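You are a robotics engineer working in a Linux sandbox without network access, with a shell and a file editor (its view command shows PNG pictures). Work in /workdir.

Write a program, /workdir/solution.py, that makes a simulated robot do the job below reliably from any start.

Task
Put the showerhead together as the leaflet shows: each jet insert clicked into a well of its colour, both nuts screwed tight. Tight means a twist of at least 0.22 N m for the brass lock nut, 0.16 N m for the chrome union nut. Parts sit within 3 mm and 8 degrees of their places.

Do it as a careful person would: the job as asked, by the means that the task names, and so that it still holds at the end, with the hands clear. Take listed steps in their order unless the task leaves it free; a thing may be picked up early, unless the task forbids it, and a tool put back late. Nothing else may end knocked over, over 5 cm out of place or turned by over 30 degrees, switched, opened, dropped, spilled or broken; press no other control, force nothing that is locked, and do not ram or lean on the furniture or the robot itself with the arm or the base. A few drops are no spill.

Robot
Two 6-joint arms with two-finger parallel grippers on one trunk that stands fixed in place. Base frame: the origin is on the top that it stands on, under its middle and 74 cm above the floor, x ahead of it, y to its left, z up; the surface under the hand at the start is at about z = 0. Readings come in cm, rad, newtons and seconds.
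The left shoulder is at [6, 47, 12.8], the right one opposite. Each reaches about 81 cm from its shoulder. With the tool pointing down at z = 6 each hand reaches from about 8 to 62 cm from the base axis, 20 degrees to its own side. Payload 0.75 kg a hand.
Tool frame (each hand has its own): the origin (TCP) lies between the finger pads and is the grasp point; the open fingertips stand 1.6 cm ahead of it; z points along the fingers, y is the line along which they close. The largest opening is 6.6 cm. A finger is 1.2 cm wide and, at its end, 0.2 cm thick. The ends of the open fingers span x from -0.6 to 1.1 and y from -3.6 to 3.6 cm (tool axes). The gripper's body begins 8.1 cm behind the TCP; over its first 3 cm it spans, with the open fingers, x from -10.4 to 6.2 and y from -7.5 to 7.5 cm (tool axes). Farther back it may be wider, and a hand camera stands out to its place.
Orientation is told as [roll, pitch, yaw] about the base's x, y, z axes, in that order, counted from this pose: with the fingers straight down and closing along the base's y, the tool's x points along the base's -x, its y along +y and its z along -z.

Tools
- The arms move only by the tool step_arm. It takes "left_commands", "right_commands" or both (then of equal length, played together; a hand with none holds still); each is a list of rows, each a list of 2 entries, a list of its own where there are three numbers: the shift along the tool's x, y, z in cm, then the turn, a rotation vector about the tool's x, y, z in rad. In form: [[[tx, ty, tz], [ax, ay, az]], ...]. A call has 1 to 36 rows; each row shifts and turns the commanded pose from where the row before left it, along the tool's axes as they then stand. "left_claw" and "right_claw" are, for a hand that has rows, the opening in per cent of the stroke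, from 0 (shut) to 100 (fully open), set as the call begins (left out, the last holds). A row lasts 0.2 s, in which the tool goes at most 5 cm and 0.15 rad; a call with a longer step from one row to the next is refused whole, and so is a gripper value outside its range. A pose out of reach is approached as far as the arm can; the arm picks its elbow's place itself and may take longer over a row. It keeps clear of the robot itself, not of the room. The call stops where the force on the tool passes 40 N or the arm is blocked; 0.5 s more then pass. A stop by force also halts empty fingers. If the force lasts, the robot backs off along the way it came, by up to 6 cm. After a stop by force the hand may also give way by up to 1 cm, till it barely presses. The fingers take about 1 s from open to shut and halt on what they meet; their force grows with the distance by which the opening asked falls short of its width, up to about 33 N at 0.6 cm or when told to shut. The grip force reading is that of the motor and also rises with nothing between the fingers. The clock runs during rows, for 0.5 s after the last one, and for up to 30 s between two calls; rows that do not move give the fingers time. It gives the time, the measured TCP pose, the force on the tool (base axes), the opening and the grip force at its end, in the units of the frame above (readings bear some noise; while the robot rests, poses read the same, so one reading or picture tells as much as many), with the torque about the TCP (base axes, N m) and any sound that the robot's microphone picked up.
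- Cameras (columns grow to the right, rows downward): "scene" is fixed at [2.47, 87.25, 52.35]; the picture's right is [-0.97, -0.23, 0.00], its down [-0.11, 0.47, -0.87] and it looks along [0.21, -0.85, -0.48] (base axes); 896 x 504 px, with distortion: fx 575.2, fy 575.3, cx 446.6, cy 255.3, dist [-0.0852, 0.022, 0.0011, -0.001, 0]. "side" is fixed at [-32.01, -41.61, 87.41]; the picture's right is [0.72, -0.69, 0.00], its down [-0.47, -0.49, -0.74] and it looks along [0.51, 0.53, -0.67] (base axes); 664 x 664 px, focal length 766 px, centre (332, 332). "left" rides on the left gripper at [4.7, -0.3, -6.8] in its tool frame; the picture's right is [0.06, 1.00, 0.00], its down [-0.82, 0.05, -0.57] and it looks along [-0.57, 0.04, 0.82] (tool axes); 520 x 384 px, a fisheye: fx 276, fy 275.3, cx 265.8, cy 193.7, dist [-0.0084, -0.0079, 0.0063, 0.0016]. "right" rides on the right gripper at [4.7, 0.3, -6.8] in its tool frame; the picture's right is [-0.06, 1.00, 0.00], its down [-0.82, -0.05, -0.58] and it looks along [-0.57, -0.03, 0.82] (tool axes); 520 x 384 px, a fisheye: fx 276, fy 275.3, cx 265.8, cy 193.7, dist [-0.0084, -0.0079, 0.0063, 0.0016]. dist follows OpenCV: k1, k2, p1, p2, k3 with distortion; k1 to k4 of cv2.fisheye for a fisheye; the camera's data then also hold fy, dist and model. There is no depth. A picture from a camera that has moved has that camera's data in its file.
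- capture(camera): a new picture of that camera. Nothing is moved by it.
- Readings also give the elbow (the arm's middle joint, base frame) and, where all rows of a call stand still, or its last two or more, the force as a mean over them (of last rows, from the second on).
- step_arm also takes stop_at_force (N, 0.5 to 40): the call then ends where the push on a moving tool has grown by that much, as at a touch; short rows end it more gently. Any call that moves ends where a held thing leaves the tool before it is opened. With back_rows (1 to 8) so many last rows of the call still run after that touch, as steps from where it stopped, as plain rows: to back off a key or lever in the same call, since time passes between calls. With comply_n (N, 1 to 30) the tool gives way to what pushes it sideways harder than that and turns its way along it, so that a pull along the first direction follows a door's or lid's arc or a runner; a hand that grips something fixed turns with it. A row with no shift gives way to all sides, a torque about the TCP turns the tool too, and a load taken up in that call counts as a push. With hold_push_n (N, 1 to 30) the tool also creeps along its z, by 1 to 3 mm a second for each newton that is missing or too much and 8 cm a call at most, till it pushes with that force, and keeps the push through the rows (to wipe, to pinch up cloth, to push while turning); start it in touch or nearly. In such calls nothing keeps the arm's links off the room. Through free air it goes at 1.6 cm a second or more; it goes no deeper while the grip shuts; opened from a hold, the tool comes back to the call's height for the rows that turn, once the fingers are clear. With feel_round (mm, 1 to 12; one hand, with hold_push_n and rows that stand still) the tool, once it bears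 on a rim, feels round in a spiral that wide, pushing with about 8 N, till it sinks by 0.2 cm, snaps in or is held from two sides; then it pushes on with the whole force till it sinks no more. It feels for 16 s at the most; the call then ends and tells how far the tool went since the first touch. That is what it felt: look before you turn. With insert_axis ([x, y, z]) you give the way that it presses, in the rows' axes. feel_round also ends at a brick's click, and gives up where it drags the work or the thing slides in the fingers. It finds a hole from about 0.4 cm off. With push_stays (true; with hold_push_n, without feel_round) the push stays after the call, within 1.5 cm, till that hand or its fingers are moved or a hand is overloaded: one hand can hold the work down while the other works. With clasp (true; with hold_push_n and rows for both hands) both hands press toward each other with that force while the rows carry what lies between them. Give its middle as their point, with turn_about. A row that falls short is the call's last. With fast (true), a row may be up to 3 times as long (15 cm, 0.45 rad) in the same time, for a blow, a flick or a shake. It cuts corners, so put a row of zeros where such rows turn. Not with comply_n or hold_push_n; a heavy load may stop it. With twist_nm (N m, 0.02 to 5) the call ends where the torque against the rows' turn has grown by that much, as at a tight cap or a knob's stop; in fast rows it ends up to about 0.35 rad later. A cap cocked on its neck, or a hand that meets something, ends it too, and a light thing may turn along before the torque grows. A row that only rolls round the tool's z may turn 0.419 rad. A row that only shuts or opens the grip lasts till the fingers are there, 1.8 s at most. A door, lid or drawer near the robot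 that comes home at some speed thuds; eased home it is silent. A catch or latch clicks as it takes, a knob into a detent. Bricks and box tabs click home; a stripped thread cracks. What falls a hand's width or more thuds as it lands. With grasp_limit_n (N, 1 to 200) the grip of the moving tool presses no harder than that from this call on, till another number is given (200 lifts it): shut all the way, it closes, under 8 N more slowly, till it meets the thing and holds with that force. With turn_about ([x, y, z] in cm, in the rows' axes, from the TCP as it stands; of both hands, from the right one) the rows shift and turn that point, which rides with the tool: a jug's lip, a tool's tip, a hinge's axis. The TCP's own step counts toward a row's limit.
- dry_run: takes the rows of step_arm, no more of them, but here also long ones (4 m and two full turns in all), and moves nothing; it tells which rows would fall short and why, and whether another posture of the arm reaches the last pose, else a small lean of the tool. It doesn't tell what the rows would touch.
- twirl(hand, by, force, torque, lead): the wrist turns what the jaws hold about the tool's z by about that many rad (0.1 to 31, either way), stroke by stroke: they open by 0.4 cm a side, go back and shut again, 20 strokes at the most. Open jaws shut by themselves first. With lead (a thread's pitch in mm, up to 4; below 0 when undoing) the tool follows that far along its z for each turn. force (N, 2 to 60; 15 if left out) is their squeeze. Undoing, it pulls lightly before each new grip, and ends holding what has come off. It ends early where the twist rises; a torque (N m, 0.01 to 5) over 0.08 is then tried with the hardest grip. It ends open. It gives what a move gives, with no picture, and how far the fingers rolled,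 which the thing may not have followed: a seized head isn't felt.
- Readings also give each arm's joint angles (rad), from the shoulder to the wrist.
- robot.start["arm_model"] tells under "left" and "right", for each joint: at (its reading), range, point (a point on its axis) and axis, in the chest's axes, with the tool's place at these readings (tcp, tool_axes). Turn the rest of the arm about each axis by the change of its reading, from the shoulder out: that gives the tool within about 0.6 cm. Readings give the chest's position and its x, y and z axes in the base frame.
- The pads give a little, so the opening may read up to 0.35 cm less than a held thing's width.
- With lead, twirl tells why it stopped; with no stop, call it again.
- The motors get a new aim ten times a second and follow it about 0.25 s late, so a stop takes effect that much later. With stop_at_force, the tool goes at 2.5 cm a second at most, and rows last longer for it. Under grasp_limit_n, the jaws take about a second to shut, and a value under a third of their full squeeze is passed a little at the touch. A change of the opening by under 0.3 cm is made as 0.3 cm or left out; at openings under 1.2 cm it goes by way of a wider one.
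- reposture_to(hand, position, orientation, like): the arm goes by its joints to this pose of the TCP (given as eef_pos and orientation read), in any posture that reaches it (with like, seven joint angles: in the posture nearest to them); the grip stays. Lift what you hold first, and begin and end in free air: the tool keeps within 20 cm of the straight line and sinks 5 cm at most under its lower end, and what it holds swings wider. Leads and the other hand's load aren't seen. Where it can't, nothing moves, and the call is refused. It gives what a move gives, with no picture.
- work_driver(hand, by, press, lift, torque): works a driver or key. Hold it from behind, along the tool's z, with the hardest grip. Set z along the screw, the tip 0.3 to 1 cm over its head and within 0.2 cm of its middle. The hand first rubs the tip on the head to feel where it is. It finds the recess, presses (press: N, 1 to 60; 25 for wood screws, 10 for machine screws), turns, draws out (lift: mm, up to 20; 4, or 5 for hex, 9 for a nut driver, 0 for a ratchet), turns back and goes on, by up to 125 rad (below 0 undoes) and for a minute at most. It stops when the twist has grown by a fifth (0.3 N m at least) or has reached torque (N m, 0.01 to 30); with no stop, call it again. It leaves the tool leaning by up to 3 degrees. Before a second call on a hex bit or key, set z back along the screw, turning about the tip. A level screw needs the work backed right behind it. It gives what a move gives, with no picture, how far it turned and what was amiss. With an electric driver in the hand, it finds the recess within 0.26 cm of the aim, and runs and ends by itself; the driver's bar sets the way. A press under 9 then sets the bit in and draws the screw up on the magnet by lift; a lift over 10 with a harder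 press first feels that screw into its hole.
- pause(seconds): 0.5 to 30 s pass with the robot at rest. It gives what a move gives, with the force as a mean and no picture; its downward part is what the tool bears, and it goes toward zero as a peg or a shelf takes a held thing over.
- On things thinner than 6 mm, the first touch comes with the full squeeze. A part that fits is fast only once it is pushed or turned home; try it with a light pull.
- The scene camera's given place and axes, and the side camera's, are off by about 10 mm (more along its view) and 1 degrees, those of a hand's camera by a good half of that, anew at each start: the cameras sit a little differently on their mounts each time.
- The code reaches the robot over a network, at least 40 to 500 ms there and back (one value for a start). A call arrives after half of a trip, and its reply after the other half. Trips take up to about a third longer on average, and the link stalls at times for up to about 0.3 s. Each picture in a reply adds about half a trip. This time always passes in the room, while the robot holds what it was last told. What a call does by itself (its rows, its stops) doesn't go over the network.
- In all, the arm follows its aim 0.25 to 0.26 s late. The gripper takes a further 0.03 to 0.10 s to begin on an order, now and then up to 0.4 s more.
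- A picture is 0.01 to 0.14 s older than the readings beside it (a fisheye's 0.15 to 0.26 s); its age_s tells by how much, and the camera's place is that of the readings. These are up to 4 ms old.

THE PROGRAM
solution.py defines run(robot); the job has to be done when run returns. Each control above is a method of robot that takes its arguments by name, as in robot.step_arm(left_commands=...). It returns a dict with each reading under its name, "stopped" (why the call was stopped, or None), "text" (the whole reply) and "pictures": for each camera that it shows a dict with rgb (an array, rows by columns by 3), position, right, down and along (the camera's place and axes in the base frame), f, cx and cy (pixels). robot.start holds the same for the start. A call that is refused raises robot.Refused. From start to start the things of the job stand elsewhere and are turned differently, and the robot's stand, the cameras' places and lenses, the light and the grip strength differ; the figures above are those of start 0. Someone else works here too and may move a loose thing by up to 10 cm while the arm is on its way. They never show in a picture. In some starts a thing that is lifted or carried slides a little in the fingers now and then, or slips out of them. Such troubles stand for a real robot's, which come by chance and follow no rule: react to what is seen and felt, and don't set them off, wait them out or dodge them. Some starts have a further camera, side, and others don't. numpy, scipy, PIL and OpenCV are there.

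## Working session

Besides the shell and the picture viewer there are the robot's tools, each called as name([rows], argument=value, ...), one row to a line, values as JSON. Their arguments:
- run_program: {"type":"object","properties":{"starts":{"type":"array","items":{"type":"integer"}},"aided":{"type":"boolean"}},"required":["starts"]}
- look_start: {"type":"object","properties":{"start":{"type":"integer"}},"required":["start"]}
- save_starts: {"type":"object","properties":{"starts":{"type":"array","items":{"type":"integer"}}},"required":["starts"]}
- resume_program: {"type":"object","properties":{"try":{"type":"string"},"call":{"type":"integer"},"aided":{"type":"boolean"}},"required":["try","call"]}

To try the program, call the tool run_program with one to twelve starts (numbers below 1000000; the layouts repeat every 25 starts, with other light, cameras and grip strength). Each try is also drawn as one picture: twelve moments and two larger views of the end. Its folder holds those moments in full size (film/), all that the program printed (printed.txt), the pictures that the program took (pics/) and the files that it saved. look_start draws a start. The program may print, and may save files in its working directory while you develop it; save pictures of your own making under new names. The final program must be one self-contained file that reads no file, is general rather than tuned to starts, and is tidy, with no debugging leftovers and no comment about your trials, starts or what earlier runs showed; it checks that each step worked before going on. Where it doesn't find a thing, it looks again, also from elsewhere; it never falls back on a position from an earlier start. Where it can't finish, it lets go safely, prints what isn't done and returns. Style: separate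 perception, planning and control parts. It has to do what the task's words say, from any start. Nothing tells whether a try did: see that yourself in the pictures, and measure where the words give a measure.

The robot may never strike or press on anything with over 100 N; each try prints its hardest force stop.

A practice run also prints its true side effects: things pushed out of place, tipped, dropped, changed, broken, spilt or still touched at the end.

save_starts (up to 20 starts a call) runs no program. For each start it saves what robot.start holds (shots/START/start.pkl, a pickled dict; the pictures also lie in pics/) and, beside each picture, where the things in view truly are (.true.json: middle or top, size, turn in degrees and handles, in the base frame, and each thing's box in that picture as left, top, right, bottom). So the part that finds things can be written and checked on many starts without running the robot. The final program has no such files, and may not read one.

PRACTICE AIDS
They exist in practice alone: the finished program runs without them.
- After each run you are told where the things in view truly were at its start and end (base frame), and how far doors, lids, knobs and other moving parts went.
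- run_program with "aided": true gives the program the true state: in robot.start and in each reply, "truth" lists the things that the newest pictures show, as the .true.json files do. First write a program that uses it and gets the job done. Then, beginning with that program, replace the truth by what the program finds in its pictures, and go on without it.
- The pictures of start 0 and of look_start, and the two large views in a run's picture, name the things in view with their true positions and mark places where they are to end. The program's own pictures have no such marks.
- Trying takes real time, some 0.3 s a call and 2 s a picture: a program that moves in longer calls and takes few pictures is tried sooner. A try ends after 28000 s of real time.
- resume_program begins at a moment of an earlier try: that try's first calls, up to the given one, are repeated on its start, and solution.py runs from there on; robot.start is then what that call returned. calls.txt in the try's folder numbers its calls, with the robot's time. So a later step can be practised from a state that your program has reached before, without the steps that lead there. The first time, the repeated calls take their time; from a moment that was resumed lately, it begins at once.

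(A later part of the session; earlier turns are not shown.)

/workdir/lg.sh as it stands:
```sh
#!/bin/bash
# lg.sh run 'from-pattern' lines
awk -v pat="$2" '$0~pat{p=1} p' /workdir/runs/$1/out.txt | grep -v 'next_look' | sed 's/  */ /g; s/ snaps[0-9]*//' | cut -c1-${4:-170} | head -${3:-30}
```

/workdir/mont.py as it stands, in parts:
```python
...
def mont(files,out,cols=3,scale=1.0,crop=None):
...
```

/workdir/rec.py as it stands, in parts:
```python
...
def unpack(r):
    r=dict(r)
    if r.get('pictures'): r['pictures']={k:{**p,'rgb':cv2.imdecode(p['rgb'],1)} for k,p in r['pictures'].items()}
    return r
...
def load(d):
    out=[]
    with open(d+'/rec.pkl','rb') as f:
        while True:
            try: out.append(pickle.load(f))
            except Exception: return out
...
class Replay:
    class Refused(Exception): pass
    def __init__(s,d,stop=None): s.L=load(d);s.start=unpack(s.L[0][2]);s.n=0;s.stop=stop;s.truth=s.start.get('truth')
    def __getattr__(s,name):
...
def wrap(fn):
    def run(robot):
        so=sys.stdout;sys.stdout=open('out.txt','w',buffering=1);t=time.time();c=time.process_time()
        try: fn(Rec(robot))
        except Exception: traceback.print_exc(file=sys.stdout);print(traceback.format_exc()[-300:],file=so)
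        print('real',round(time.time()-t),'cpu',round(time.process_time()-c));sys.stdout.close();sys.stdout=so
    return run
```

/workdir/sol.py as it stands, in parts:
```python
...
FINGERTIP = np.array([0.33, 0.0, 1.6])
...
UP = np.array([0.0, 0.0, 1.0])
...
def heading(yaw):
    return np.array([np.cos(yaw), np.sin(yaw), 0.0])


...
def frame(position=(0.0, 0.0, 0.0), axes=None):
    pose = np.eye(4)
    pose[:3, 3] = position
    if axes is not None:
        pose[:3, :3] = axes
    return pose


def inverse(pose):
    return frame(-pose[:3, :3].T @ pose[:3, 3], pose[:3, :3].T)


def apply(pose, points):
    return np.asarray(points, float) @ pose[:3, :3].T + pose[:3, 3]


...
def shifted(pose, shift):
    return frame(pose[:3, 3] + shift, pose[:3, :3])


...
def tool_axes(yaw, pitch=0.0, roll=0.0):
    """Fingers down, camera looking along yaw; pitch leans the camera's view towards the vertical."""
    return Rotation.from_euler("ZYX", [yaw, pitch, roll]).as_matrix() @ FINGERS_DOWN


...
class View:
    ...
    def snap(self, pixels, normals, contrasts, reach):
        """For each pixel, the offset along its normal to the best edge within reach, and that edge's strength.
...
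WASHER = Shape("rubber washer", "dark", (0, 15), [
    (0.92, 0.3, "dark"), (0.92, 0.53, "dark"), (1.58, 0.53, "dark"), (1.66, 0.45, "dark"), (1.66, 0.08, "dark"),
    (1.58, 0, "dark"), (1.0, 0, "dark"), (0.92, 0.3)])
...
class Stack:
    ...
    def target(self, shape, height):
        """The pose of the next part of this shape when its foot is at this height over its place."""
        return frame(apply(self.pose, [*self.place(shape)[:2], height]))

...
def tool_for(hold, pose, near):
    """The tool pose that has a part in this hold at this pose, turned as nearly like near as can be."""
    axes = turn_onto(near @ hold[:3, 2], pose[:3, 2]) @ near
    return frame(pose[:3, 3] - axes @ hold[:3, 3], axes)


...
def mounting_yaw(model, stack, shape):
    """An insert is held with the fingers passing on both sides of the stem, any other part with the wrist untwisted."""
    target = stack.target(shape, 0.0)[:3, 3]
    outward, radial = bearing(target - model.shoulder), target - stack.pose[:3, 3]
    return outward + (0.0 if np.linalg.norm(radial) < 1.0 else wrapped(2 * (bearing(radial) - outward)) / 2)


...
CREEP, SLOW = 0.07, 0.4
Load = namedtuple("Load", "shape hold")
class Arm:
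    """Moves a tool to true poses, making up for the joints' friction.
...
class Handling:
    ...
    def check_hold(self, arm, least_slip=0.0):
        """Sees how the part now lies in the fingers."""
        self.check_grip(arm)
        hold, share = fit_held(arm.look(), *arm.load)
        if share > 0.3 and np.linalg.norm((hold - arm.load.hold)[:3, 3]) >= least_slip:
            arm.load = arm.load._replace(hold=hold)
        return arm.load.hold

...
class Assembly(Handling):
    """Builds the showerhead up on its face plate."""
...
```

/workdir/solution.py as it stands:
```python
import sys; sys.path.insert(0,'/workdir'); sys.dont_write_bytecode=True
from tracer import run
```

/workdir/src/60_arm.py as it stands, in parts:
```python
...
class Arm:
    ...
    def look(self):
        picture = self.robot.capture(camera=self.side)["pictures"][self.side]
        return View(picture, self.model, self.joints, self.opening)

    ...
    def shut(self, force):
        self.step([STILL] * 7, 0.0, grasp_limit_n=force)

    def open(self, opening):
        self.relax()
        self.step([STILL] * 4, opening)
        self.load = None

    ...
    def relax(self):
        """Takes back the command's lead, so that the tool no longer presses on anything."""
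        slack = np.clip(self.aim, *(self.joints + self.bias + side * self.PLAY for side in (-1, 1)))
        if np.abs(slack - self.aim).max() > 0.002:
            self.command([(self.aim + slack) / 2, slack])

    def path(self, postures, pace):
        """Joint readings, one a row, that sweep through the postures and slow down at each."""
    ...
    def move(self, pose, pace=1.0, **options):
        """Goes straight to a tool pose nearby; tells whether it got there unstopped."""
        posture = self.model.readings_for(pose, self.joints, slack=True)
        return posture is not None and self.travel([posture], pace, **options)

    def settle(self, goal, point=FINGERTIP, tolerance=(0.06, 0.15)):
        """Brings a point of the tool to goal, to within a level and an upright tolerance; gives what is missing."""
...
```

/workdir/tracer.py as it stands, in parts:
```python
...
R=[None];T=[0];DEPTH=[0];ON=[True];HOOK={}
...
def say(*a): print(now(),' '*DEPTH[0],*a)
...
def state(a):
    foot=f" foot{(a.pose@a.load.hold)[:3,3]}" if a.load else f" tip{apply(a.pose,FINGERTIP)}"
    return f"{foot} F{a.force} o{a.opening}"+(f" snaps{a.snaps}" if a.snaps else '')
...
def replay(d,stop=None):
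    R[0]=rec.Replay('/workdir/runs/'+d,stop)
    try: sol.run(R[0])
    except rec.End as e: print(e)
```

```bash
cd /workdir && python3 - <<'E'
import rec,mont,cv2,numpy as np
L=rec.load('runs/018_start1')
ims=[]
for n in range(250,357):
    r=L[n][2]
    if r.get('pictures') and 'left' in r['pictures']:
        ims.append(n)
print(ims)
print([t for t in L[369][2]['truth']])
E
```

```text
[250, 252, 259, 267, 269, 271, 278, 280, 294, 300, 302, 324, 334, 336, 347, 353, 355]
[{'name': 'spreader disc', 'centre': [34.0, 10.1, 4.2], 'size': [12.0, 12.0, 1.8], 'yaw': -99.0, 'tilt': 0, 'foot_top_z': [3.3, 5.1]}, {'name': 'back shell', 'centre': [34.0, 10.1, 4.4], 'size': [14.0, 14.0, 4.7], 'yaw': -55.0, 'tilt': 0, 'foot_top_z': [2.0, 6.7]}, {'name': 'rubber washer', 'centre': [33.9, 10.1, 10.2], 'size': [3.3, 3.3, 0.5], 'yaw': -107.0, 'tilt': 3, 'foot_top_z': [9.8, 10.5]}, {'name': 'red strainer', 'centre': [7.7, 23.9, 0.7], 'size': [2.3, 2.3, 1.4], 'yaw': -35.0, 'tilt': 0, 'foot_top_z': [0.0, 1.4]}, {'name': 'brass swivel', 'centre': [28.8, 46.7, 1.1], 'size': [2.4, 2.4, 4.4], 'yaw': 8.0, 'tilt': 98, 'foot_top_z': [-0.9, 3.0]}, {'name': 'orange jet insert', 'centre': [36.2, 13.8, 2.4], 'size': [2.4, 2.4, 1.9], 'yaw': 76.0, 'tilt': 0, 'foot_top_z': [1.4, 3.3]}, {'name': 'green jet insert', 'centre': [31.9, 13.8, 2.4], 'size': [2.4, 2.4, 1.9], 'yaw': -83.0, 'tilt': 0, 'foot_top_z': [1.4, 3.3]}, {'name': 'orange jet insert', 'centre': [36.2, 6.4, 2.4], 'size': [2.4, 2.4, 1.9], 'yaw': 145.0, 'tilt': 0, 'foot_top_z': [1.4, 3.3]}, {'name': 'green jet insert', 'centre': [31.9, 6.4, 2.4], 'size': [2.4, 2.4, 1.9], 'yaw': -105.0, 'tilt': 0, 'foot_top_z': [1.4, 3.3]}, {'name': 'orange jet insert', 'centre': [29.8, 10.1, 2.4], 'size': [2.4, 2.4, 1.9], 'yaw': 42.0, 'tilt': 0, 'foot_top_z':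 [1.4, 3.3]}, {'name': 'green jet insert', 'centre': [38.4, 10.1, 2.4], 'size': [2.4, 2.4, 1.9], 'yaw': -127.0, 'tilt': 0, 'foot_top_z': [1.4, 3.3]}, {'name': 'brass lock nut', 'centre': [26.3, 35.9, 2.2], 'size': [3.8, 3.8, 2.6], 'yaw': 174.0, 'tilt': 0, 'foot_top_z': [0.9, 3.5]}, {'name': 'chrome union nut', 'centre': [23.4, 23.5, 2.5], 'size': [3.8, 3.8, 3.2], 'yaw': -178.0, 'tilt': 0, 'foot_top_z': [0.9, 4.1]}, {'name': 'face plate', 'centre': [33.0, 10.1, 4.6], 'size': [14.0, 16.2, 7.4], 'yaw': -90.0, 'tilt': 0, 'foot_top_z': [0.9, 8.3]}, {'name': 'blue work board', 'centre': [33.0, 10.0, 1.1], 'size': [62.0, 27.0, 2.2], 'yaw': -90.0, 'tilt': 0, 'foot_top_z': [0.0, 2.2]}, {'name': 'showerhead leaflet', 'centre': [60.8, 4.0, 13.3], 'size': [42.0, 19.3, 26.5], 'yaw': -92.0, 'tilt': 0, 'foot_top_z': [0.0, 26.5]}]
```

```bash
cd /workdir && sed -n 39,52p runs/012_start10/out.txt | cut -c1-200; python3 - <<'E'
import rec,mont,cv2,numpy as np
L=rec.load('runs/018_start1')
ims=[]
for n in (269,271,278,280,353,355,388,390):
    r=rec.unpack(L[n][2])
    ims.append(r['pictures']['left']['rgb'][:,:,::-1].copy())
mont.mont(ims,'v/a.png',4,0.8)
E
```

```text
rubber washer seen [41.08 22.54  2.05] 0.67 ([41.5, 22.5, 2.1], 0, -90.0)
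   step [ 0.04 -0.25 -0.07]
   step [-0.03 -0.03 -0.23]
   step [ 0.01  0.02 -0.21]
  settle [-0.01 -0.04  0.07] 2
  [61] shut: tip [41.03 22.61  1.71] F [ 1.5  -1.28 -0.28] T [0.02, -0.03, 0.01] open 3.22 grip 8.2 None []
  in hand [ 0.24 -0.04  1.48] [-0.16  0.09] -> [0.12 0.02 1.58] [ 2.78 -0.03] 0.72 [41.22 22.56  6.03] ([41.7, 22.5, 6.1], 0, -90.0)
  in hand [0.12 0.02 1.58] [ 2.78 -0.03] -> [0.12 0.01 1.58] [ 2.28 -0.26] 0.73 [33.44  9.69 10.14] ([33.8, 9.7, 10.2], 3, -108.0)
   step [ 0.24  0.3  -0.5 ]
   step [0.07 0.2  0.1 ]
   step [-0.04  0.09 -0.12]
  settle [-0.04  0.02  0.15] 2
   down 8.2 [-0.05  0.02  8.12] [ 1.49 -1.27  2.39] 
   down 7.9 [-0.01  0.    7.97] [ 0.32 -0.47  2.51] 
```

View /workdir/v/a.png

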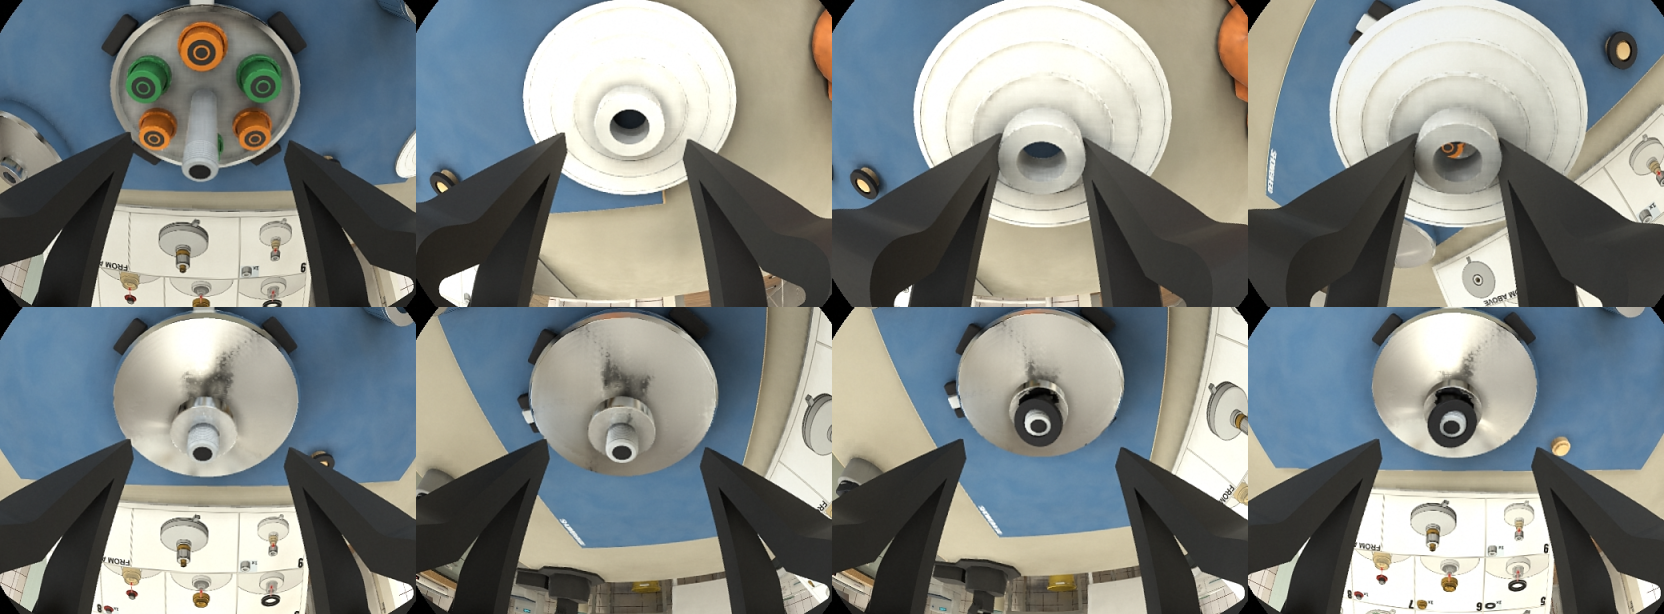

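```bash
cd /workdir && python3 - <<'E'
import rec,mont,cv2,numpy as np
L=rec.load('runs/018_start1')
ims=[]
for n,(x,y) in ((269,(250,200)),(353,(252,170)),(355,(255,168)),(388,(257,145))):
    r=rec.unpack(L[n][2])
    ims.append(r['pictures']['left']['rgb'][y-50:y+40,x-40:x+40,::-1].copy())
mont.mont(ims,'v/a.png',4,5)
E
```

```text
(no output)
```

View /workdir/v/a.png

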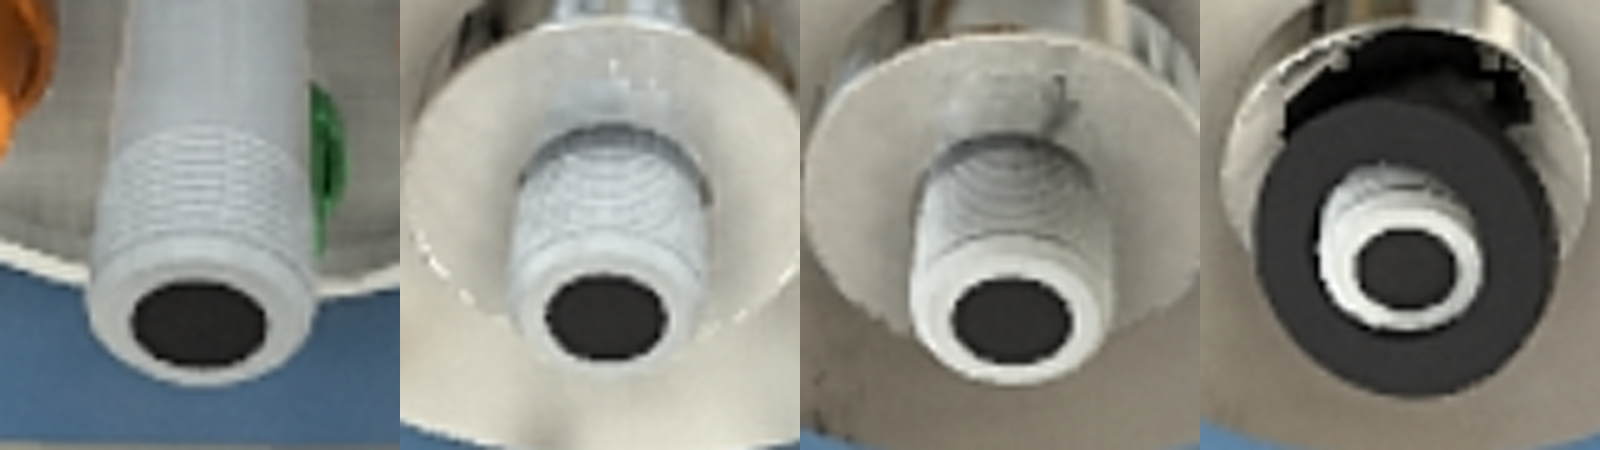

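```bash
cd /workdir && mkdir -p snaps && cat > snapio.py <<'E'
"""dev: pickles the program's state, with shapes by name and the robot left out."""
import pickle,sol
def shapes(): return {s.name:s for s in sol.PARTS_LIST}
def save(obj,robot,f):
    class P(pickle.Pickler):
        def persistent_id(s,o): return 'robot' if o is robot else o.name if isinstance(o,sol.Shape) else None
    with open(f,'wb') as h: P(h).dump(obj)
def load(robot,name):
    class U(pickle.Unpickler):
        def persistent_load(s,i): return robot if i=='robot' else shapes()[i]
    return U(open(f'/workdir/snaps/{name}.pkl','rb')).load()
E
cat > snap.py <<'E'
"""dev: snap.py DIR N.. replays a run with its own code and pickles the Assembly as it is when call N+1 is asked for."""
import sys,os;d=sys.argv[1];NS=[int(n) for n in sys.argv[2:]]
sys.path.insert(0,'/workdir/runs/'+d)
import io,contextlib,tracer,sol,rec,snapio
A=[];init=sol.Assembly.__init__
def i(s,*a): init(s,*a);A.append(s)
sol.Assembly.__init__=i
get=rec.Replay.__getattr__
def g(s,name):
    f=get(s,name)
    def call(**kw):
        if s.n in NS: snapio.save(A[0],s,f'/workdir/snaps/{d}_{s.n}.pkl')
        return f(**kw)
    return call
rec.Replay.__getattr__=g
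with contextlib.redirect_stdout(io.StringIO()) as o: tracer.replay(d,max(NS))
print(o.getvalue()[-300:])
E
time python3 snap.py 018_start1 369 355; for s in 018_start3 018_start4; do ./lg.sh $s 'mount spreader' 14 | tail -8; done; ./lg.sh 018_start11 'take .*<red strainer' 40
```

```text
7] o3.23 snaps6
[367 t832]   fit_held -> [ 0.24 -0.    1.65] sl-0.5 => [0.1  0.01 1.73] sl-3.4 share0.71 err[-0.18  0.07  0.05] T0
[367 t832]  mount rubber washer P[33.86 10.17  6.73]
[369 t832]   fit_held -> [0.1  0.01 1.73] sl-3.4 => [0.09 0.01 1.73] sl-2.9 share0.75 err[-0.11  0.1  -0.09] T3
end

[526 t1230] measure -> True [34.47 9.69 0.12] yaw-0.1
back shell: it cannot be taken where it lies
back shell: it cannot be taken where it lies
back shell: it cannot be taken where it lies
back shell: it cannot be taken where it lies
back shell: it cannot be taken where it lies
Not mounted: back shell, rubber washer, brass lock nut, red strainer, brass swivel, chrome union nut
real 2161 cpu 82
[368 t732] measure -> True [33.56 9.65 0.06] yaw0.2
back shell: it cannot be taken where it lies
back shell: it cannot be taken where it lies
back shell: it cannot be taken where it lies
back shell: it cannot be taken where it lies
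back shell: it cannot be taken where it lies
Not mounted: back shell, rubber washer, brass lock nut, red strainer, brass swivel, chrome union nut
real 1432 cpu 28
[538 t1064] take <red strainer [23.75 41.77 1.28] t38 h89 s0.93 d14 err[ 0.05 -0.03 0.08] T36><grasp c3.6 L slant-35 tilt3 yaw-91>
[540 t1064] inspect -> <red strainer [23.74 41.83 1.36] t37 h89 s0.93 d11 err[0.04 0.03 0.16] T36>
[544 t1097] shut -> tip[23.71 41.94 0.98] F[0.63 0.2 2.18] o1.2
[547 t1097] fit_held -> [-0.14 -0. 1.91] sl-34.9 => [-0.41 0.01 1.73] sl-40.6 share0.73 err[ 0.06 -0.03 0.15] T42
[547 t1097] put_down foot[23.79 41.33 4.53] F[ 0.5 -0.8 -0.7] o1.2
[548 t1106] step -> stopped in row 21 (left hand): the held thing left the tool; the commanded pose is now the measured one foot[30.53 44.93 3.92] F[-1.2 0.2 -0.6] o0.0
[548 t1106] put_down TROUBLE the red strainer slipped out of the fingers
red strainer: the red strainer slipped out of the fingers
[550 t1106] look_closely <red strainer [31.1 44.77 0.83] t117 h122 s0.83 d27 err[-0. -0.13 0.03] T117>
[552 t1106] inspect -> <red strainer [31.17 44.65 0.81] t118 h121 s0.71 d15 err[ 0.07 -0.25 0.01] T117>
[552 t1106] take <red strainer [31.17 44.65 0.81] t118 h121 s0.71 d15 err[ 0.07 -0.25 0.01] T117><grasp c7.2 L slant-120 tilt2 yaw-59>
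[554 t1106] inspect -> <red strainer [31.15 44.71 0.83] t119 h123 s0.73 d12 err[ 0.05 -0.19 0.03] T117>
[559 t1151] shut -> tip[31.07 44.77 0.24] F[0.81 0.3 3.03] o2.21
[562 t1151] fit_held -> [-0.37 -0.01 0.67] sl-120.0 => [-0.33 -0. 0.44] sl-125.6 share0.46 err[ 0. -0.16 0.22] T116
[562 t1151] put_down foot[31.57 44.2 4.97] F[-0.3 0.2 -2.8] o2.21
[562 t1151] put_down TROUBLE there is no room to put down the red strainer
red strainer: there is no room to put down the red strainer
[562 t1151] put_down foot[31.57 44.2 4.97] F[-0.3 0.2 -2.8] o2.21
[562 t1151] put_down TROUBLE there is no room to put down the red strainer
red strainer: there is no room to put down the red strainer
[562 t1151] put_down foot[31.57 44.2 4.97] F[-0.3 0.2 -2.8] o2.21
[562 t1151] put_down TROUBLE there is no room to put down the red strainer
red strainer: there is no room to put down the red strainer
[562 t1151] put_down foot[31.57 44.2 4.97] F[-0.3 0.2 -2.8] o2.21
[562 t1151] put_down TROUBLE there is no room to put down the red strainer
red strainer: there is no room to put down the red strainer
Not mounted: red strainer, brass swivel, chrome union nut
real 2504 cpu 57
real	0m22.616s
user	0m22.490s
sys	0m0.287s
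```

```bash
cd /workdir && cat > x_washer.py <<'E'
import sys; sys.path.insert(0,'/workdir'); sys.dont_write_bytecode=True
import tracer,snapio,rec
from tracer import *
def T(tag):
    A.builder.look();t=[t for t in R[0].truth if t['name']=='rubber washer'];p=[t for t in R[0].truth if t['name']=='back shell']
    say('   TRUE',tag,t and (t[0]['centre'],t[0]['tilt'],t[0]['yaw']),'shell',p and p[0]['centre'],state(A.builder));return t[0]
def tips(height,yaw,shift=0):
    top=A.stack.target(WASHER,height)[:3,3]+shift;return frame(top-tool_axes(yaw)@FINGERTIP,tool_axes(yaw))
def pushdown(yaw):
    a=A.builder;a.move(tips(9.8,yaw),SLOW,opening=2.4,rest=2);a.move(tips(9.1,yaw),CREEP);a.settle(apply(tips(9.1,yaw),FINGERTIP))
    for h in (8.7,8.4,8.1,7.7,7.3,7.1):
        a.move(tips(h,yaw),CREEP,rest=2);t=T(f'push {h}')
        if a.force[2]>12 or t['centre'][2]<7.1: break
    a.relax();a.move(tips(9.8,yaw),SLOW/2);return T('pushed')
def regrip(yaw,force):
    a=A.builder;a.move(tips(9.0,yaw),SLOW/2,opening=4.6,rest=3);a.move(tips(7.2,yaw),SLOW/2);a.move(tips(6.85,yaw),CREEP);a.settle(apply(tips(6.85,yaw),FINGERTIP))
    hold=inverse(a.pose)@A.stack.target(WASHER,6.7);a.shut(force);a.load=Load(WASHER,hold)
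    p=a.pose
    for h in (.5,1.,1.5,2.,3.): a.move(shifted(p,h*UP),CREEP)
    A.check_hold(a);T('lifted')
def trial(kind,dx,dy,yaw):
    a=A.builder;say('=====',kind,dx,dy);sh=dx*heading(yaw)+dy*heading(yaw+np.pi/2);hold=a.load.hold
    at=lambda h:tool_for(hold,shifted(A.stack.target(WASHER,h),sh),tool_axes(yaw))
    for h in (9.1,8.8,8.55): a.move(at(h),CREEP)
    a.settle(apply(at(8.5),hold[:3,3]),hold[:3,3],(.06,.12));T('over')
    if kind=='drop': a.move(at(8.3),CREEP,rest=2);T('low')
    else:
        for h in (8.25,8.,7.7,7.3,6.9,6.65):
            a.move(at(h),CREEP,rest=2);T(f'down {h}')
            if a.force[2]>14: break
    a.open(4.6);t=T('let go')
    for k in range(3):
        if t['centre'][2]<7.1: return True
        t=pushdown(yaw+(np.pi/2,0,-np.pi/2)[k])
    return t['centre'][2]<7.1
def main(robot):
    global A
    R[0]=robot;A=snapio.load(robot,'018_start1_369');yaw=mounting_yaw(A.builder.model,A.stack,WASHER)
    for kind,dx,dy,f in (('drop',0,0,8),('drop',.15,0,8),('drop',-.15,0,8),('drop',.1,.15,200),('hard',.12,0,200),('hard',-.12,0,8),('drop',.27,0,8)):
        if not trial(kind,dx,dy,yaw): break
        regrip(yaw,f)
run=rec.wrap(main)
E
cp x_washer.py solution.py
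```

```text
(no output)
```

resume_program(try="018_start1", call=369, aided=true)

```text
start 1: the program ran to its end; ended at 1050 s after 115 calls; force stops 0; side effects: none; picture: runs/019_start1/film.png
truly, at the start (base frame, cm): spreader disc middle [38.6, 39.5, 1.8], turned -59.0 degrees; back shell middle [39.2, -11.5, 3.3], turned -90.0 degrees; rubber washer middle [41.5, 22.5, 2.1], turned -90.0 degrees; red strainer middle [7.7, 23.9, 0.7], turned -35.0 degrees; brass swivel middle [28.8, 46.7, 1.1], turned 8.0 degrees; orange jet insert middle [14.1, 2.9, 1.0], turned 118.0 degrees; green jet insert middle [28.0, -2.5, 1.9], turned -90.0 degrees; orange jet insert middle [18.4, -1.9, 1.4], turned -167.0 degrees; green jet insert middle [21.6, -19.2, 1.9], turned -70.0 degrees; orange jet insert middle [20.8, 14.4, 1.9], turned -24.0 degrees; green jet insert middle [20.7, 9.6, 1.9], turned 164.0 degrees; brass lock nut middle [26.3, 35.9, 2.2], turned 174.0 degrees; chrome union nut middle [23.4, 23.5, 2.5], turned -178.0 degrees; orange t-shirt middle [35.6, 61.8, 3.2], its own corners (two of the hem, then the upper outer ends) [[36.0, 53.9, 0.1], [35.2, 61.1, 0.1], [45.4, 66.7, 0.1], [27.9, 56.3, 0.1]], the middle of its top edge [37.9, 70.2, 0.5], 20% lying open; face plate middle [33.1, 10.0, 4.6], turned -90.0 degrees; blue work board middle [33.0, 10.0, 1.1], turned -90.0 degrees
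truly, at the end (base frame, cm): spreader disc middle [34.0, 10.2, 4.2], turned -99.0 degrees; back shell middle [34.0, 10.1, 4.4], turned -55.0 degrees; rubber washer middle [33.9, 10.4, 8.0], turned -109.0 degrees; red strainer middle [7.7, 23.9, 0.7], turned -35.0 degrees; brass swivel middle [28.8, 46.7, 1.1], turned 8.0 degrees; orange jet insert middle [36.2, 13.9, 2.4], turned 76.0 degrees; green jet insert middle [31.9, 13.8, 2.4], turned -83.0 degrees; orange jet insert middle [36.2, 6.4, 2.4], turned 145.0 degrees; green jet insert middle [31.9, 6.4, 2.4], turned -105.0 degrees; orange jet insert middle [29.8, 10.1, 2.4], turned 42.0 degrees; green jet insert middle [38.4, 10.2, 2.4], turned -127.0 degrees; brass lock nut middle [26.3, 35.9, 2.2], turned 174.0 degrees; chrome union nut middle [23.4, 23.5, 2.5], turned -178.0 degrees; face plate middle [33.0, 10.1, 4.6], turned -90.0 degrees; blue work board middle [33.0, 10.0, 1.1], turned -90.0 degrees; showerhead leaflet middle [60.8, 4.0, 13.3], turned -92.0 degrees
```

```bash
cd /workdir && cat runs/019_start1/out.txt | sed 's/  */ /g; s/ snaps[0-9]*//' | cut -c1-190 | head -80
```

```text
[0 t842] ===== drop 0 0
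[11 t842] TRUE over ([33.8, 10.3, 8.9], 2, -107.0) shell [34.0, 10.1, 4.4] foot[33.76 10.25 8.62] F[-2. 1.7 0.1] o3.23
[13 t842] TRUE low ([34.0, 10.1, 8.8], 2, -107.0) shell [34.0, 10.1, 4.4] foot[33.92 10.11 8.5 ] F[-1.3 1.98 -0.04] o3.23
[15 t842] TRUE let go ([34.0, 10.1, 7.0], 0, -107.0) shell [34.0, 10.1, 4.4] tip[33.79 10.27 8.66] F[-1.68 2.47 -0.46] o4.62
[19 t876] shut -> tip[33.9 10.16 6.87] F[ 0. -0.78 3.66] o3.21
[25 t876] fit_held -> [ 0.39 -0. 1.82] sl0.2 => [0.29 0.01 1.82] sl-0.1 share0.69 err[-0.16 0. -0.04] T1
[26 t876] TRUE lifted ([34.0, 10.1, 10.0], 1, -107.0) shell [34.0, 10.1, 4.4] foot[33.87 10.17 9.66] F[ 0.3 -0.5 -1.2] o3.21
[26 t876] ===== drop 0.15 0
[31 t876] TRUE over ([34.1, 10.1, 8.8], 1, -107.0) shell [34.0, 10.1, 4.4] foot[33.96 10.1 8.5 ] F[-0.7 -0.1 0.7] o3.21
[33 t876] TRUE low ([34.0, 10.1, 8.6], 1, -107.0) shell [34.0, 10.1, 4.4] foot[33.95 10.15 8.34] F[-1.97 2.8 -0.42] o3.21
[35 t876] TRUE let go ([34.0, 10.1, 7.0], 0, -106.0) shell [34.0, 10.1, 4.4] tip[33.94 10.15 8.58] F[-1.54 2.13 -0.52] o4.62
[45 t920] settle -> [ 0.03 -0.02 -0.17]
[46 t923] shut -> tip[33.8 10.24 7.03] F[ 0.39 -0.16 2.1 ] o3.21
[52 t923] fit_held -> [0.3 0. 1.92] sl0.3 => [0.1 0. 2.02] sl3.4 share0.75 err[-0.17 -0.03 -0.03] T7
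[53 t923] TRUE lifted ([34.0, 10.0, 10.0], 7, -105.0) shell [34.0, 10.1, 4.4] foot[33.92 10.05 9.57] F[-0.1 0.2 -2.4] o3.21
[53 t923] ===== drop -0.15 0
[58 t923] TRUE over ([33.8, 10.4, 8.9], 3, -105.0) shell [34.0, 10.1, 4.4] foot[33.79 10.32 8.52] F[ 0.2 0.8 -0.4] o3.21
[60 t923] TRUE low ([33.8, 10.4, 8.9], 3, -105.0) shell [34.0, 10.1, 4.4] foot[33.73 10.37 8.52] F[-0.79 0.73 0.28] o3.21
[62 t923] TRUE let go ([33.8, 10.4, 8.0], 45, -116.0) shell [34.0, 10.1, 4.4] tip[33.58 10.55 8.9 ] F[-1.44 1.87 0.08] o4.6
[71 t923] TRUE push 8.7 ([33.8, 10.4, 8.0], 45, -116.0) shell [34.0, 10.1, 4.4] tip[33.88 10.16 8.73] F[ 0.48 -0.94 0.67] o2.53
[73 t923] TRUE push 8.4 ([33.8, 10.4, 8.0], 45, -116.0) shell [34.0, 10.1, 4.4] tip[33.83 10.26 8.56] F[ 0.62 -0.92 0.91] o2.53
[75 t923] TRUE push 8.1 ([33.8, 10.4, 8.0], 45, -116.0) shell [34.0, 10.1, 4.4] tip[33.85 10.22 8.13] F[-0.01 -0.04 0.87] o2.53
[77 t923] TRUE push 7.7 ([33.8, 10.4, 8.0], 45, -116.0) shell [34.0, 10.1, 4.4] tip[33.86 10.21 7.72] F[ 0.33 -0.28 1.17] o2.53
[79 t923] TRUE push 7.3 ([33.8, 10.3, 8.0], 44, -114.0) shell [34.0, 10.1, 4.4] tip[33.7 10.2 7.23] F[-0.34 0.27 1.29] o2.53
[81 t923] TRUE push 7.1 ([33.9, 10.3, 8.0], 45, -113.0) shell [34.0, 10.1, 4.4] tip[33.69 10.19 7.18] F[-2.81 2.84 0.46] o2.57
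[83 t923] TRUE pushed ([33.9, 10.3, 8.0], 45, -113.0) shell [34.0, 10.1, 4.4] tip[33.82 10.12 9.68] F[ 0.1 -0.1 -0.7] o2.53
[88 t923] TRUE push 8.7 ([33.9, 10.3, 8.0], 42, -112.0) shell [34.0, 10.1, 4.4] tip[33.88 10.17 8.84] F[-0.73 0.66 3.73] o2.55
[90 t923] TRUE push 8.4 ([33.8, 10.3, 8.1], 36, -110.0) shell [34.0, 10.1, 4.3] tip[33.95 10.08 8.79] F[ 0.37 -0.24 8.57] o2.57
[92 t923] TRUE push 8.1 ([33.9, 10.3, 8.2], 23, -108.0) shell [34.0, 10.1, 4.3] tip[34.05 9.97 8.74] F[-0.61 1.42 13.43] o2.57
[95 t923] TRUE pushed ([34.0, 10.2, 8.0], 34, -103.0) shell [34.0, 10.1, 4.4] tip[33.82 10.12 9.42] F[ 0.3 -0.1 -1.7] o2.29
[102 t923] TRUE push 8.7 ([34.0, 10.2, 8.0], 33, -103.0) shell [34.0, 10.1, 4.4] tip[34.06 10.1 8.93] F[ 1.14 -1.64 2.59] o2.31
[104 t923] TRUE push 8.4 ([33.8, 10.3, 8.4], 9, -99.0) shell [34.0, 10.1, 4.4] tip[34.07 10.06 8.57] F[ 3.36 -3.08 4.75] o2.33
[106 t923] TRUE push 8.1 ([33.8, 10.3, 8.3], 12, -99.0) shell [34.0, 10.1, 4.4] tip[34.1 10.05 8.51] F[ 3.07 -3.13 5.63] o2.33
[108 t923] TRUE push 7.7 ([33.8, 10.3, 8.0], 43, -102.0) shell [34.0, 10.1, 4.4] tip[33.8 10.08 7.77] F[ 1.04 -1.2 1.88] o2.29
[110 t923] TRUE push 7.3 ([33.8, 10.3, 8.0], 44, -104.0) shell [34.0, 10.1, 4.4] tip[33.79 10.15 7.58] F[-1.6 0.95 5.18] o2.29
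[112 t923] TRUE push 7.1 ([33.8, 10.3, 8.0], 44, -106.0) shell [34.0, 10.1, 4.4] tip[33.79 10.17 7.49] F[-0.69 1.27 6.23] o2.29
[115 t923] TRUE pushed ([33.9, 10.4, 8.0], 46, -109.0) shell [34.0, 10.1, 4.4] tip[33.77 10.24 9.59] F[ 0.6 0.6 -0.9] o2.29
real 348 cpu 2
```

```bash
cd /workdir && cat > t_settle.py <<'E'
import sys;sys.path.insert(0,'/workdir')
import io,contextlib,x_washer,tracer,rec,sol,numpy as np
from sol import *
np.set_printoptions(precision=1,suppress=True,linewidth=200)
o=sys.stdout
c=Arm.command
def cmd(s,aims,*a,**k):
    j0=s.joints.copy();a0=s.aim.copy();r=c(s,aims,*a,**k)
    if tracer.R[0].n<62: print(tracer.R[0].n,'daim',1e3*(s.aim-a0),'dq',1e3*(s.joints-j0),'lead',1e3*(s.aim-s.joints),'bias',1e3*s.bias[[1,2,4]],file=o)
    return r
Arm.command=cmd
with contextlib.redirect_stdout(io.StringIO()):
    try: x_washer.main(rec.Replay('/workdir/runs/019_start1'))
    except rec.End: pass
E
python3 t_settle.py | sed 's/  */ /g' | head -60
```

```text
Traceback (most recent call last):
  File "/workdir/t_settle.py", line 13, in <module>
    try: x_washer.main(rec.Replay('/workdir/runs/019_start1'))
         ~~~~~~~~~~~~~^^^^^^^^^^^^^^^^^^^^^^^^^^^^^^^^^^^^^^^^
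  File "/workdir/x_washer.py", line 40, in main
    if not trial(kind,dx,dy,yaw): break
           ~~~~~^^^^^^^^^^^^^^^^
  File "/workdir/x_washer.py", line 22, in trial
    a=A.builder;say('=====',kind,dx,dy);sh=dx*heading(yaw)+dy*heading(yaw+np.pi/2);hold=a.load.hold
                ~~~^^^^^^^^^^^^^^^^^^^^
  File "/workdir/tracer.py", line 9, in say
    def say(*a): print(now(),' '*DEPTH[0],*a)
                       ~~~^^
  File "/workdir/tracer.py", line 8, in now
    r=R[0];T[0]=getattr(r,'last',r.start).get('time_s',T[0]);return f"[{r.n} t{T[0]:.0f}]"
                ^^^^^^^^^^^^^^^^^^^^^^^^^^^^^
AttributeError: 'function' object has no attribute 'get'
```

```bash
cd /workdir && sed -i "s/s.start=unpack(s.L\[0\]\[2\]);s.n=0;/s.start=s.last=unpack(s.L[0][2]);s.n=0;/" rec.py && python3 t_settle.py | sed 's/  */ /g' | head -60
```

```text
1 daim [ -8.7 -23. 24.8 4.1 -30.9 -6.5] dq [ -6. -0.3 28.5 6.4 -34.5 -11. ] lead [ -3.2 -30.4 17.4 8. -8. -0.8] bias [-18.7 12.5 -7.8]
2 daim [ 6. 24.4 6.4 -6. -8.8 4. ] dq [ 2.6 1.4 9.1 -7.1 -15.4 4.4] lead [ 0.3 -7.3 14.7 9.1 -1.4 -1.3] bias [-18.7 12.5 -7.8]
3 daim [0.2 2.1 0. 7.2 4.2 0. ] dq [ 1.1 2.2 1.6 5.2 3.2 -0. ] lead [-0.7 -7.5 13.1 11.2 -0.4 -1.3] bias [-18.7 10.9 -3. ]
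4 daim [ 0. 0. 0. 0. -9. 0.] dq [-0.4 -0.1 6.6 -0.1 -8.5 -0.2] lead [-0.3 -7.4 6.5 11.2 -0.8 -1.1] bias [-18.7 10.9 -3. ]
5 daim [ 0. -26.2 0. 0. -6.4 0. ] dq [ 0.5 0.1 -0.5 -0.1 -1.6 -1.5] lead [ -0.8 -33.7 7. 11.3 -5.7 0.4] bias [-18.7 10.9 -1.5]
6 daim [ 0. -2. 0. 0. 0. 0.] dq [-0.2 -0.9 -0.7 4.1 0.6 -2.1] lead [ -0.6 -34.9 7.8 7.3 -6.3 2.4] bias [-21. 10.9 -1.9]
7 daim [-7.8 -0.7 0. 0. 0. 0. ] dq [-4.2 -1.5 -0. -3. -0.5 2.5] lead [ -4.2 -34.1 7.8 10.3 -5.8 -0.1] bias [-22.2 10.9 -2.5]
8 daim [7.7 0. 0. 0. 0. 0. ] dq [ 0.4 -1.8 0.1 1.2 -0.2 4.2] lead [ 3. -32.3 7.7 9.1 -5.6 -4.2] bias [-22.2 10.9 -2.5]
9 daim [2. 0. 0. 0. 0. 0.] dq [ 3.1 -2.1 0.9 -2.1 -3.8 0.7] lead [ 1.9 -30.2 6.8 11.1 -1.8 -4.9] bias [-22.2 10.9 -2.5]
10 daim [ 0. 21.3 0. 0. 6. 0. ] dq [ 0.9 0.9 -0.5 0.1 9.6 -0.4] lead [ 1. -9.8 7.3 11.1 -5.4 -4.5] bias [-22.2 10.9 -2.5]
12 daim [-5.1 6.2 -6.3 0. -6. -3.5] dq [-3.1 2.5 -0.2 4.9 -9.4 -4.9] lead [-1. -6.1 1.3 6.2 -2. -3.1] bias [-22.2 10.9 -4.5]
16 daim [ 6.5 -53.1 49.2 -6.9 -49.5 4.7] dq [ -0.2 -30. 43.4 -3.3 -49.4 -0.1] lead [ 5. -30. 9. 4.6 -3.3 0.6] bias [-18.7 9.9 -2.7]
17 daim [ 1.8 38.7 26.8 -0.2 -49.3 0.6] dq [ 2.9 15.7 19.7 -0.3 -44.5 0.2] lead [ 3.8 -7. 16.2 4.7 -8.1 1. ] bias [-18.8 1.5 0. ]
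18 daim [ -6.1 4. 12.4 0. -14.8 0.4] dq [ -0.7 3.2 12.9 -0.1 -16.2 -2.2] lead [-1.5 -6.2 15.6 4.8 -6.8 3.6] bias [-18.4 7.5 -4.8]
20 daim [ 0. -27.9 -22.1 0. 17.6 0. ] dq [ 0.2 -0.7 -12.1 -2. 14.8 -0.6] lead [ -1.2 -33.7 3.3 6.9 -1.4 1.7] bias [-18.3 7.8 -4.1]
21 daim [ 0. -7.7 -8.2 6.1 14.1 2.3] dq [-0.1 -5.3 -3.9 2.1 10.4 2.9] lead [ -1. -36.1 -1. 10.8 2.3 1. ] bias [-21.1 9. -4.4]
22 daim [ 0. -7.1 -11.1 0. 17.4 -4.2] dq [ -0.4 -9.4 -13.9 0.2 22.4 0.9] lead [ -0.6 -33.8 1.8 10.6 -2.6 -4.1] bias [-23.5 7.7 -1.5]
23 daim [ 0. -4.2 -9.3 0. 12.3 -3. ] dq [ -0.1 -1.2 -11.6 0.1 14.8 1.5] lead [ -0.6 -36.8 4.1 10.5 -5.1 -8.6] bias [-23.3 8.4 -3.7]
24 daim [ 0. -9.2 -20. 0. 27.1 -4.4] dq [ 0.6 -13.7 -13.7 0.3 22.2 -8.1] lead [ -1.1 -32.3 -2.2 10.3 -0.3 -4.9] bias [-24.2 9.6 -6. ]
27 daim [ 7.8 34.1 -2.5 -9.9 -10.6 8. ] dq [ 5.9 10.4 -11.3 -9.3 -3.1 5.2] lead [ 0.8 -8.6 6.6 9.7 -7.8 -2.1] bias [-22.9 6.4 -4. ]
28 daim [-6.7 4.1 24.2 7.5 -8.8 1. ] dq [-1.5 3. 13.5 6.1 -7.4 1.3] lead [-4.4 -7.5 17.3 11.1 -9.2 -2.3] bias [-21.3 9.3 -4.1]
29 daim [-1.7 3.2 5.4 -6.3 -8.6 0. ] dq [ -2.4 -0.1 11.1 -1.1 -12.1 -0.8] lead [-3.7 -4.2 11.5 5.9 -5.7 -1.6] bias [-20.2 9.5 -5.4]
30 daim [ 0. 0.9 0. 0. -5.7 0. ] dq [-0.7 0.6 4.3 -0.1 -7.9 -0.5] lead [-2.9 -3.9 7.3 6. -3.5 -1.1] bias [-16.9 7.5 -4.2]
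32 daim [ 6. 4.9 -12. 0. 7.3 1. ] dq [-0.3 3.5 -0.1 -0. 1.6 -0.4] lead [ 3.4 -2.5 -4.5 6. 2.1 0.3] bias [-16.6 7.5 -3.1]
36 daim [ 0. -30.3 -4.3 9.8 9.6 -5.4] dq [ 1.5 -1.1 -7.7 4.2 10.7 -2.9] lead [ 1.9 -31.4 -1. 11.5 2.6 -2.2] bias [-15.2 4.1 -1.7]
37 daim [ -6.9 35.2 50.8 -6.1 -58.2 4.2] dq [ -6. 7.6 34.2 3.8 -46.7 -0.8] lead [ 1. -3.8 15.7 1.6 -8.8 2.8] bias [-18.8 4.7 -1.2]
38 daim [ 6.8 6. 8.7 -4. -14.3 2.3] dq [ 4.7 6.6 7.9 -9.7 -14.3 10.1] lead [ 3.1 -4.4 16.5 7.3 -8.9 -5. ] bias [-16.4 7.1 -5.5]
39 daim [2.2 0. 0. 0. 9.6 0. ] dq [ 2.1 3.4 1.4 0.1 4.1 -4. ] lead [ 3.1 -7.9 15.1 7.2 -3.3 -1. ] bias [-16.2 7.8 -5.6]
40 daim [ 0. 0. 0. 0. -9.7 0. ] dq [ 0.4 0.4 7.7 -0.1 -10.1 0.8] lead [ 2.7 -8.3 7.4 7.3 -2.9 -1.7] bias [-16.2 7.8 -5.7]
41 daim [ -6.1 -26.2 0. 0. -7. 0. ] dq [ 0.5 -0.5 0.1 -0. -1.6 0.6] lead [ -3.8 -34.1 7.3 7.3 -8.3 -2.3] bias [-16.2 7.8 -3.6]
42 daim [-1. -5.2 0. 0. -0.9 0. ] dq [-0.3 -8.3 0.4 -2.1 -6.1 -0.4] lead [ -4.5 -31. 7. 9.4 -3.1 -1.9] bias [-21.4 7.8 -4.5]
43 daim [0. 0. 0. 0. 7.4 0. ] dq [ 0.2 -0.7 -0.2 -2.2 0.1 4. ] lead [ -4.8 -30.4 7.2 11.6 4.3 -5.9] bias [-21. 7.8 -3.5]
44 daim [0. 0. 0. 0. 0.5 0. ] dq [-0.3 -1.8 0.9 -0. 1. 1.7] lead [ -4.5 -28.5 6.3 11.7 3.8 -7.5] bias [-21. 7.8 -3.5]
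45 daim [ 7.3 21.8 0. 0. 1.9 0. ] dq [ 0.9 1.3 -2.6 0.1 8.2 -1.4] lead [ 1.9 -8.1 8.9 11.5 -2.5 -6.1] bias [-21. 7.8 0. ]
47 daim [ 0. -29.5 -15.8 0. 18.4 0. ] dq [-0.5 -6.4 -4.3 2.3 9.5 -6.5] lead [ 2.3 -30.4 -4.5 9.2 6.5 0.4] bias [-20.7 7.8 -1.6]
48 daim [ 0. -4.6 -13.3 -6.2 18.7 6. ] dq [ -0.6 -3.7 -13.6 -2. 20.6 10.3] lead [ 2.9 -31.3 -4.2 5. 4.6 -3.9] bias [-20.4 4.1 2.7]
49 daim [ 0.6 -4.6 -10.2 0. 13.8 -5.5] dq [ 0.5 -5.7 -12.6 -0.8 18.2 -3.9] lead [ 2.9 -30.3 -1.8 5.8 0.2 -5.5] bias [-20.4 3.7 2. ]
50 daim [ 0. -4.2 -9.3 6.1 12. 0. ] dq [ 3.1 -3.2 -9.7 0.2 14.9 -1.5] lead [ -0.2 -31.2 -1.5 11.7 -2.6 -4. ] bias [-20.2 4.5 -0.5]
51 daim [ -6. -8.2 -20.8 0. 26.8 3.5] dq [ -2.4 -9. -17.5 1.2 21.6 0.4] lead [ -3.7 -30.4 -4.9 10.4 2.6 -0.9] bias [-20.2 5. -3.2]
54 daim [ 0. -45.1 102.2 -7.3 -101.2 0. ] dq [ -0.1 -41.3 78.2 -4. -84. 0.3] lead [ -3.6 -34.2 19.1 7.1 -14.6 -1.2] bias [-20. 3.8 -1.2]
55 daim [ 0. 0. 14. 6.2 -19. 0. ] dq [ -0.8 -4.2 17.6 2.6 -22.3 3.2] lead [ -2.9 -30. 15.6 10.6 -11.4 -4.4] bias [-23.2 11.6 -11.3]
56 daim [ 6.5 23.8 3.3 -6.1 -5.8 -3.6] dq [ -0.5 -1. 11.7 0.1 -18.8 -3.8] lead [ 4.1 -5.2 7.2 4.5 1.7 -4.2] bias [-23.2 9.9 -9.7]
57 daim [0.8 0. 0. 0. 1.6 0. ] dq [ 0.3 0.4 2.8 0.4 -1.3 -4.7] lead [ 4.5 -5.6 4.4 4.1 4.6 0.5] bias [-17.9 5.9 -2.1]
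59 daim [ 0.9 7.7 -14. -0.9 8.2 5.5] dq [ 0.4 1.8 -3.1 0. 7.3 0.1] lead [ 5. 0.4 -6.5 3.2 5.5 5.9] bias [-17.9 5.9 0.8]
```

```bash
cd /workdir && cat > t_settle2.py <<'E'
import sys;d=sys.argv[1];sys.path.insert(0,'/workdir/runs/'+d);sys.path.append('/workdir')
import io,contextlib,tracer,rec,sol,numpy as np,pickle
from sol import *
D=[];S=[];IN=[0]
c=Arm.command
def cmd(s,aims,*a,**k):
    j0=s.joints.copy();a0=s.aim.copy();b0=s.bias.copy();r=c(s,aims,*a,**k)
    D.append(dict(n=tracer.R[0].n,side=s.side,settle=IN[0],q0=j0,a0=a0,b0=b0,q1=s.joints.copy(),a1=s.aim.copy(),rows=len(aims),ok=r,F=s.force.copy(),load=s.load and s.load.shape.name))
    return r
Arm.command=cmd
st=Arm.settle
def settle(s,goal,point=FINGERTIP,tolerance=(.06,.15)):
    IN[0]=1;n=len(D);m0=goal-apply(s.pose,point);r=st(s,goal,point,tolerance);IN[0]=0;S.append((len(D)-n,m0,r,tolerance));return r
Arm.settle=settle
with contextlib.redirect_stdout(io.StringIO()): tracer.replay(d)
pickle.dump((D,S),open(f'/tmp/set_{d}.pkl','wb'))
E
(for d in 018_start0 018_start1 018_start3 018_start4; do python3 t_settle2.py $d; done &  for d in 018_start8 018_start11 018_start12 018_start13; do python3 t_settle2.py $d; done; wait) 2>&1 | tail -3
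python3 - <<'E'
import pickle,glob,numpy as np
S=[];D=[]
for f in glob.glob('/tmp/set_018*.pkl'):
    d,s=pickle.load(open(f,'rb'));S+=s;D+=d
print(len(S),np.bincount([s[0] for s in S]))
m=np.array([np.hypot(*s[2][:2]) for s in S]);print(np.percentile(m,[50,75,90,97,100]).round(2))
m=np.array([np.hypot(*s[1][:2]) for s in S]);print('before',np.percentile(m,[50,75,90,97,100]).round(2))
E
```

```text
202 [103  30  22  19   9  12   2   5]
[0.05 0.07 0.09 0.1  0.11]
before [0.08 0.12 0.18 0.23 0.33]
```

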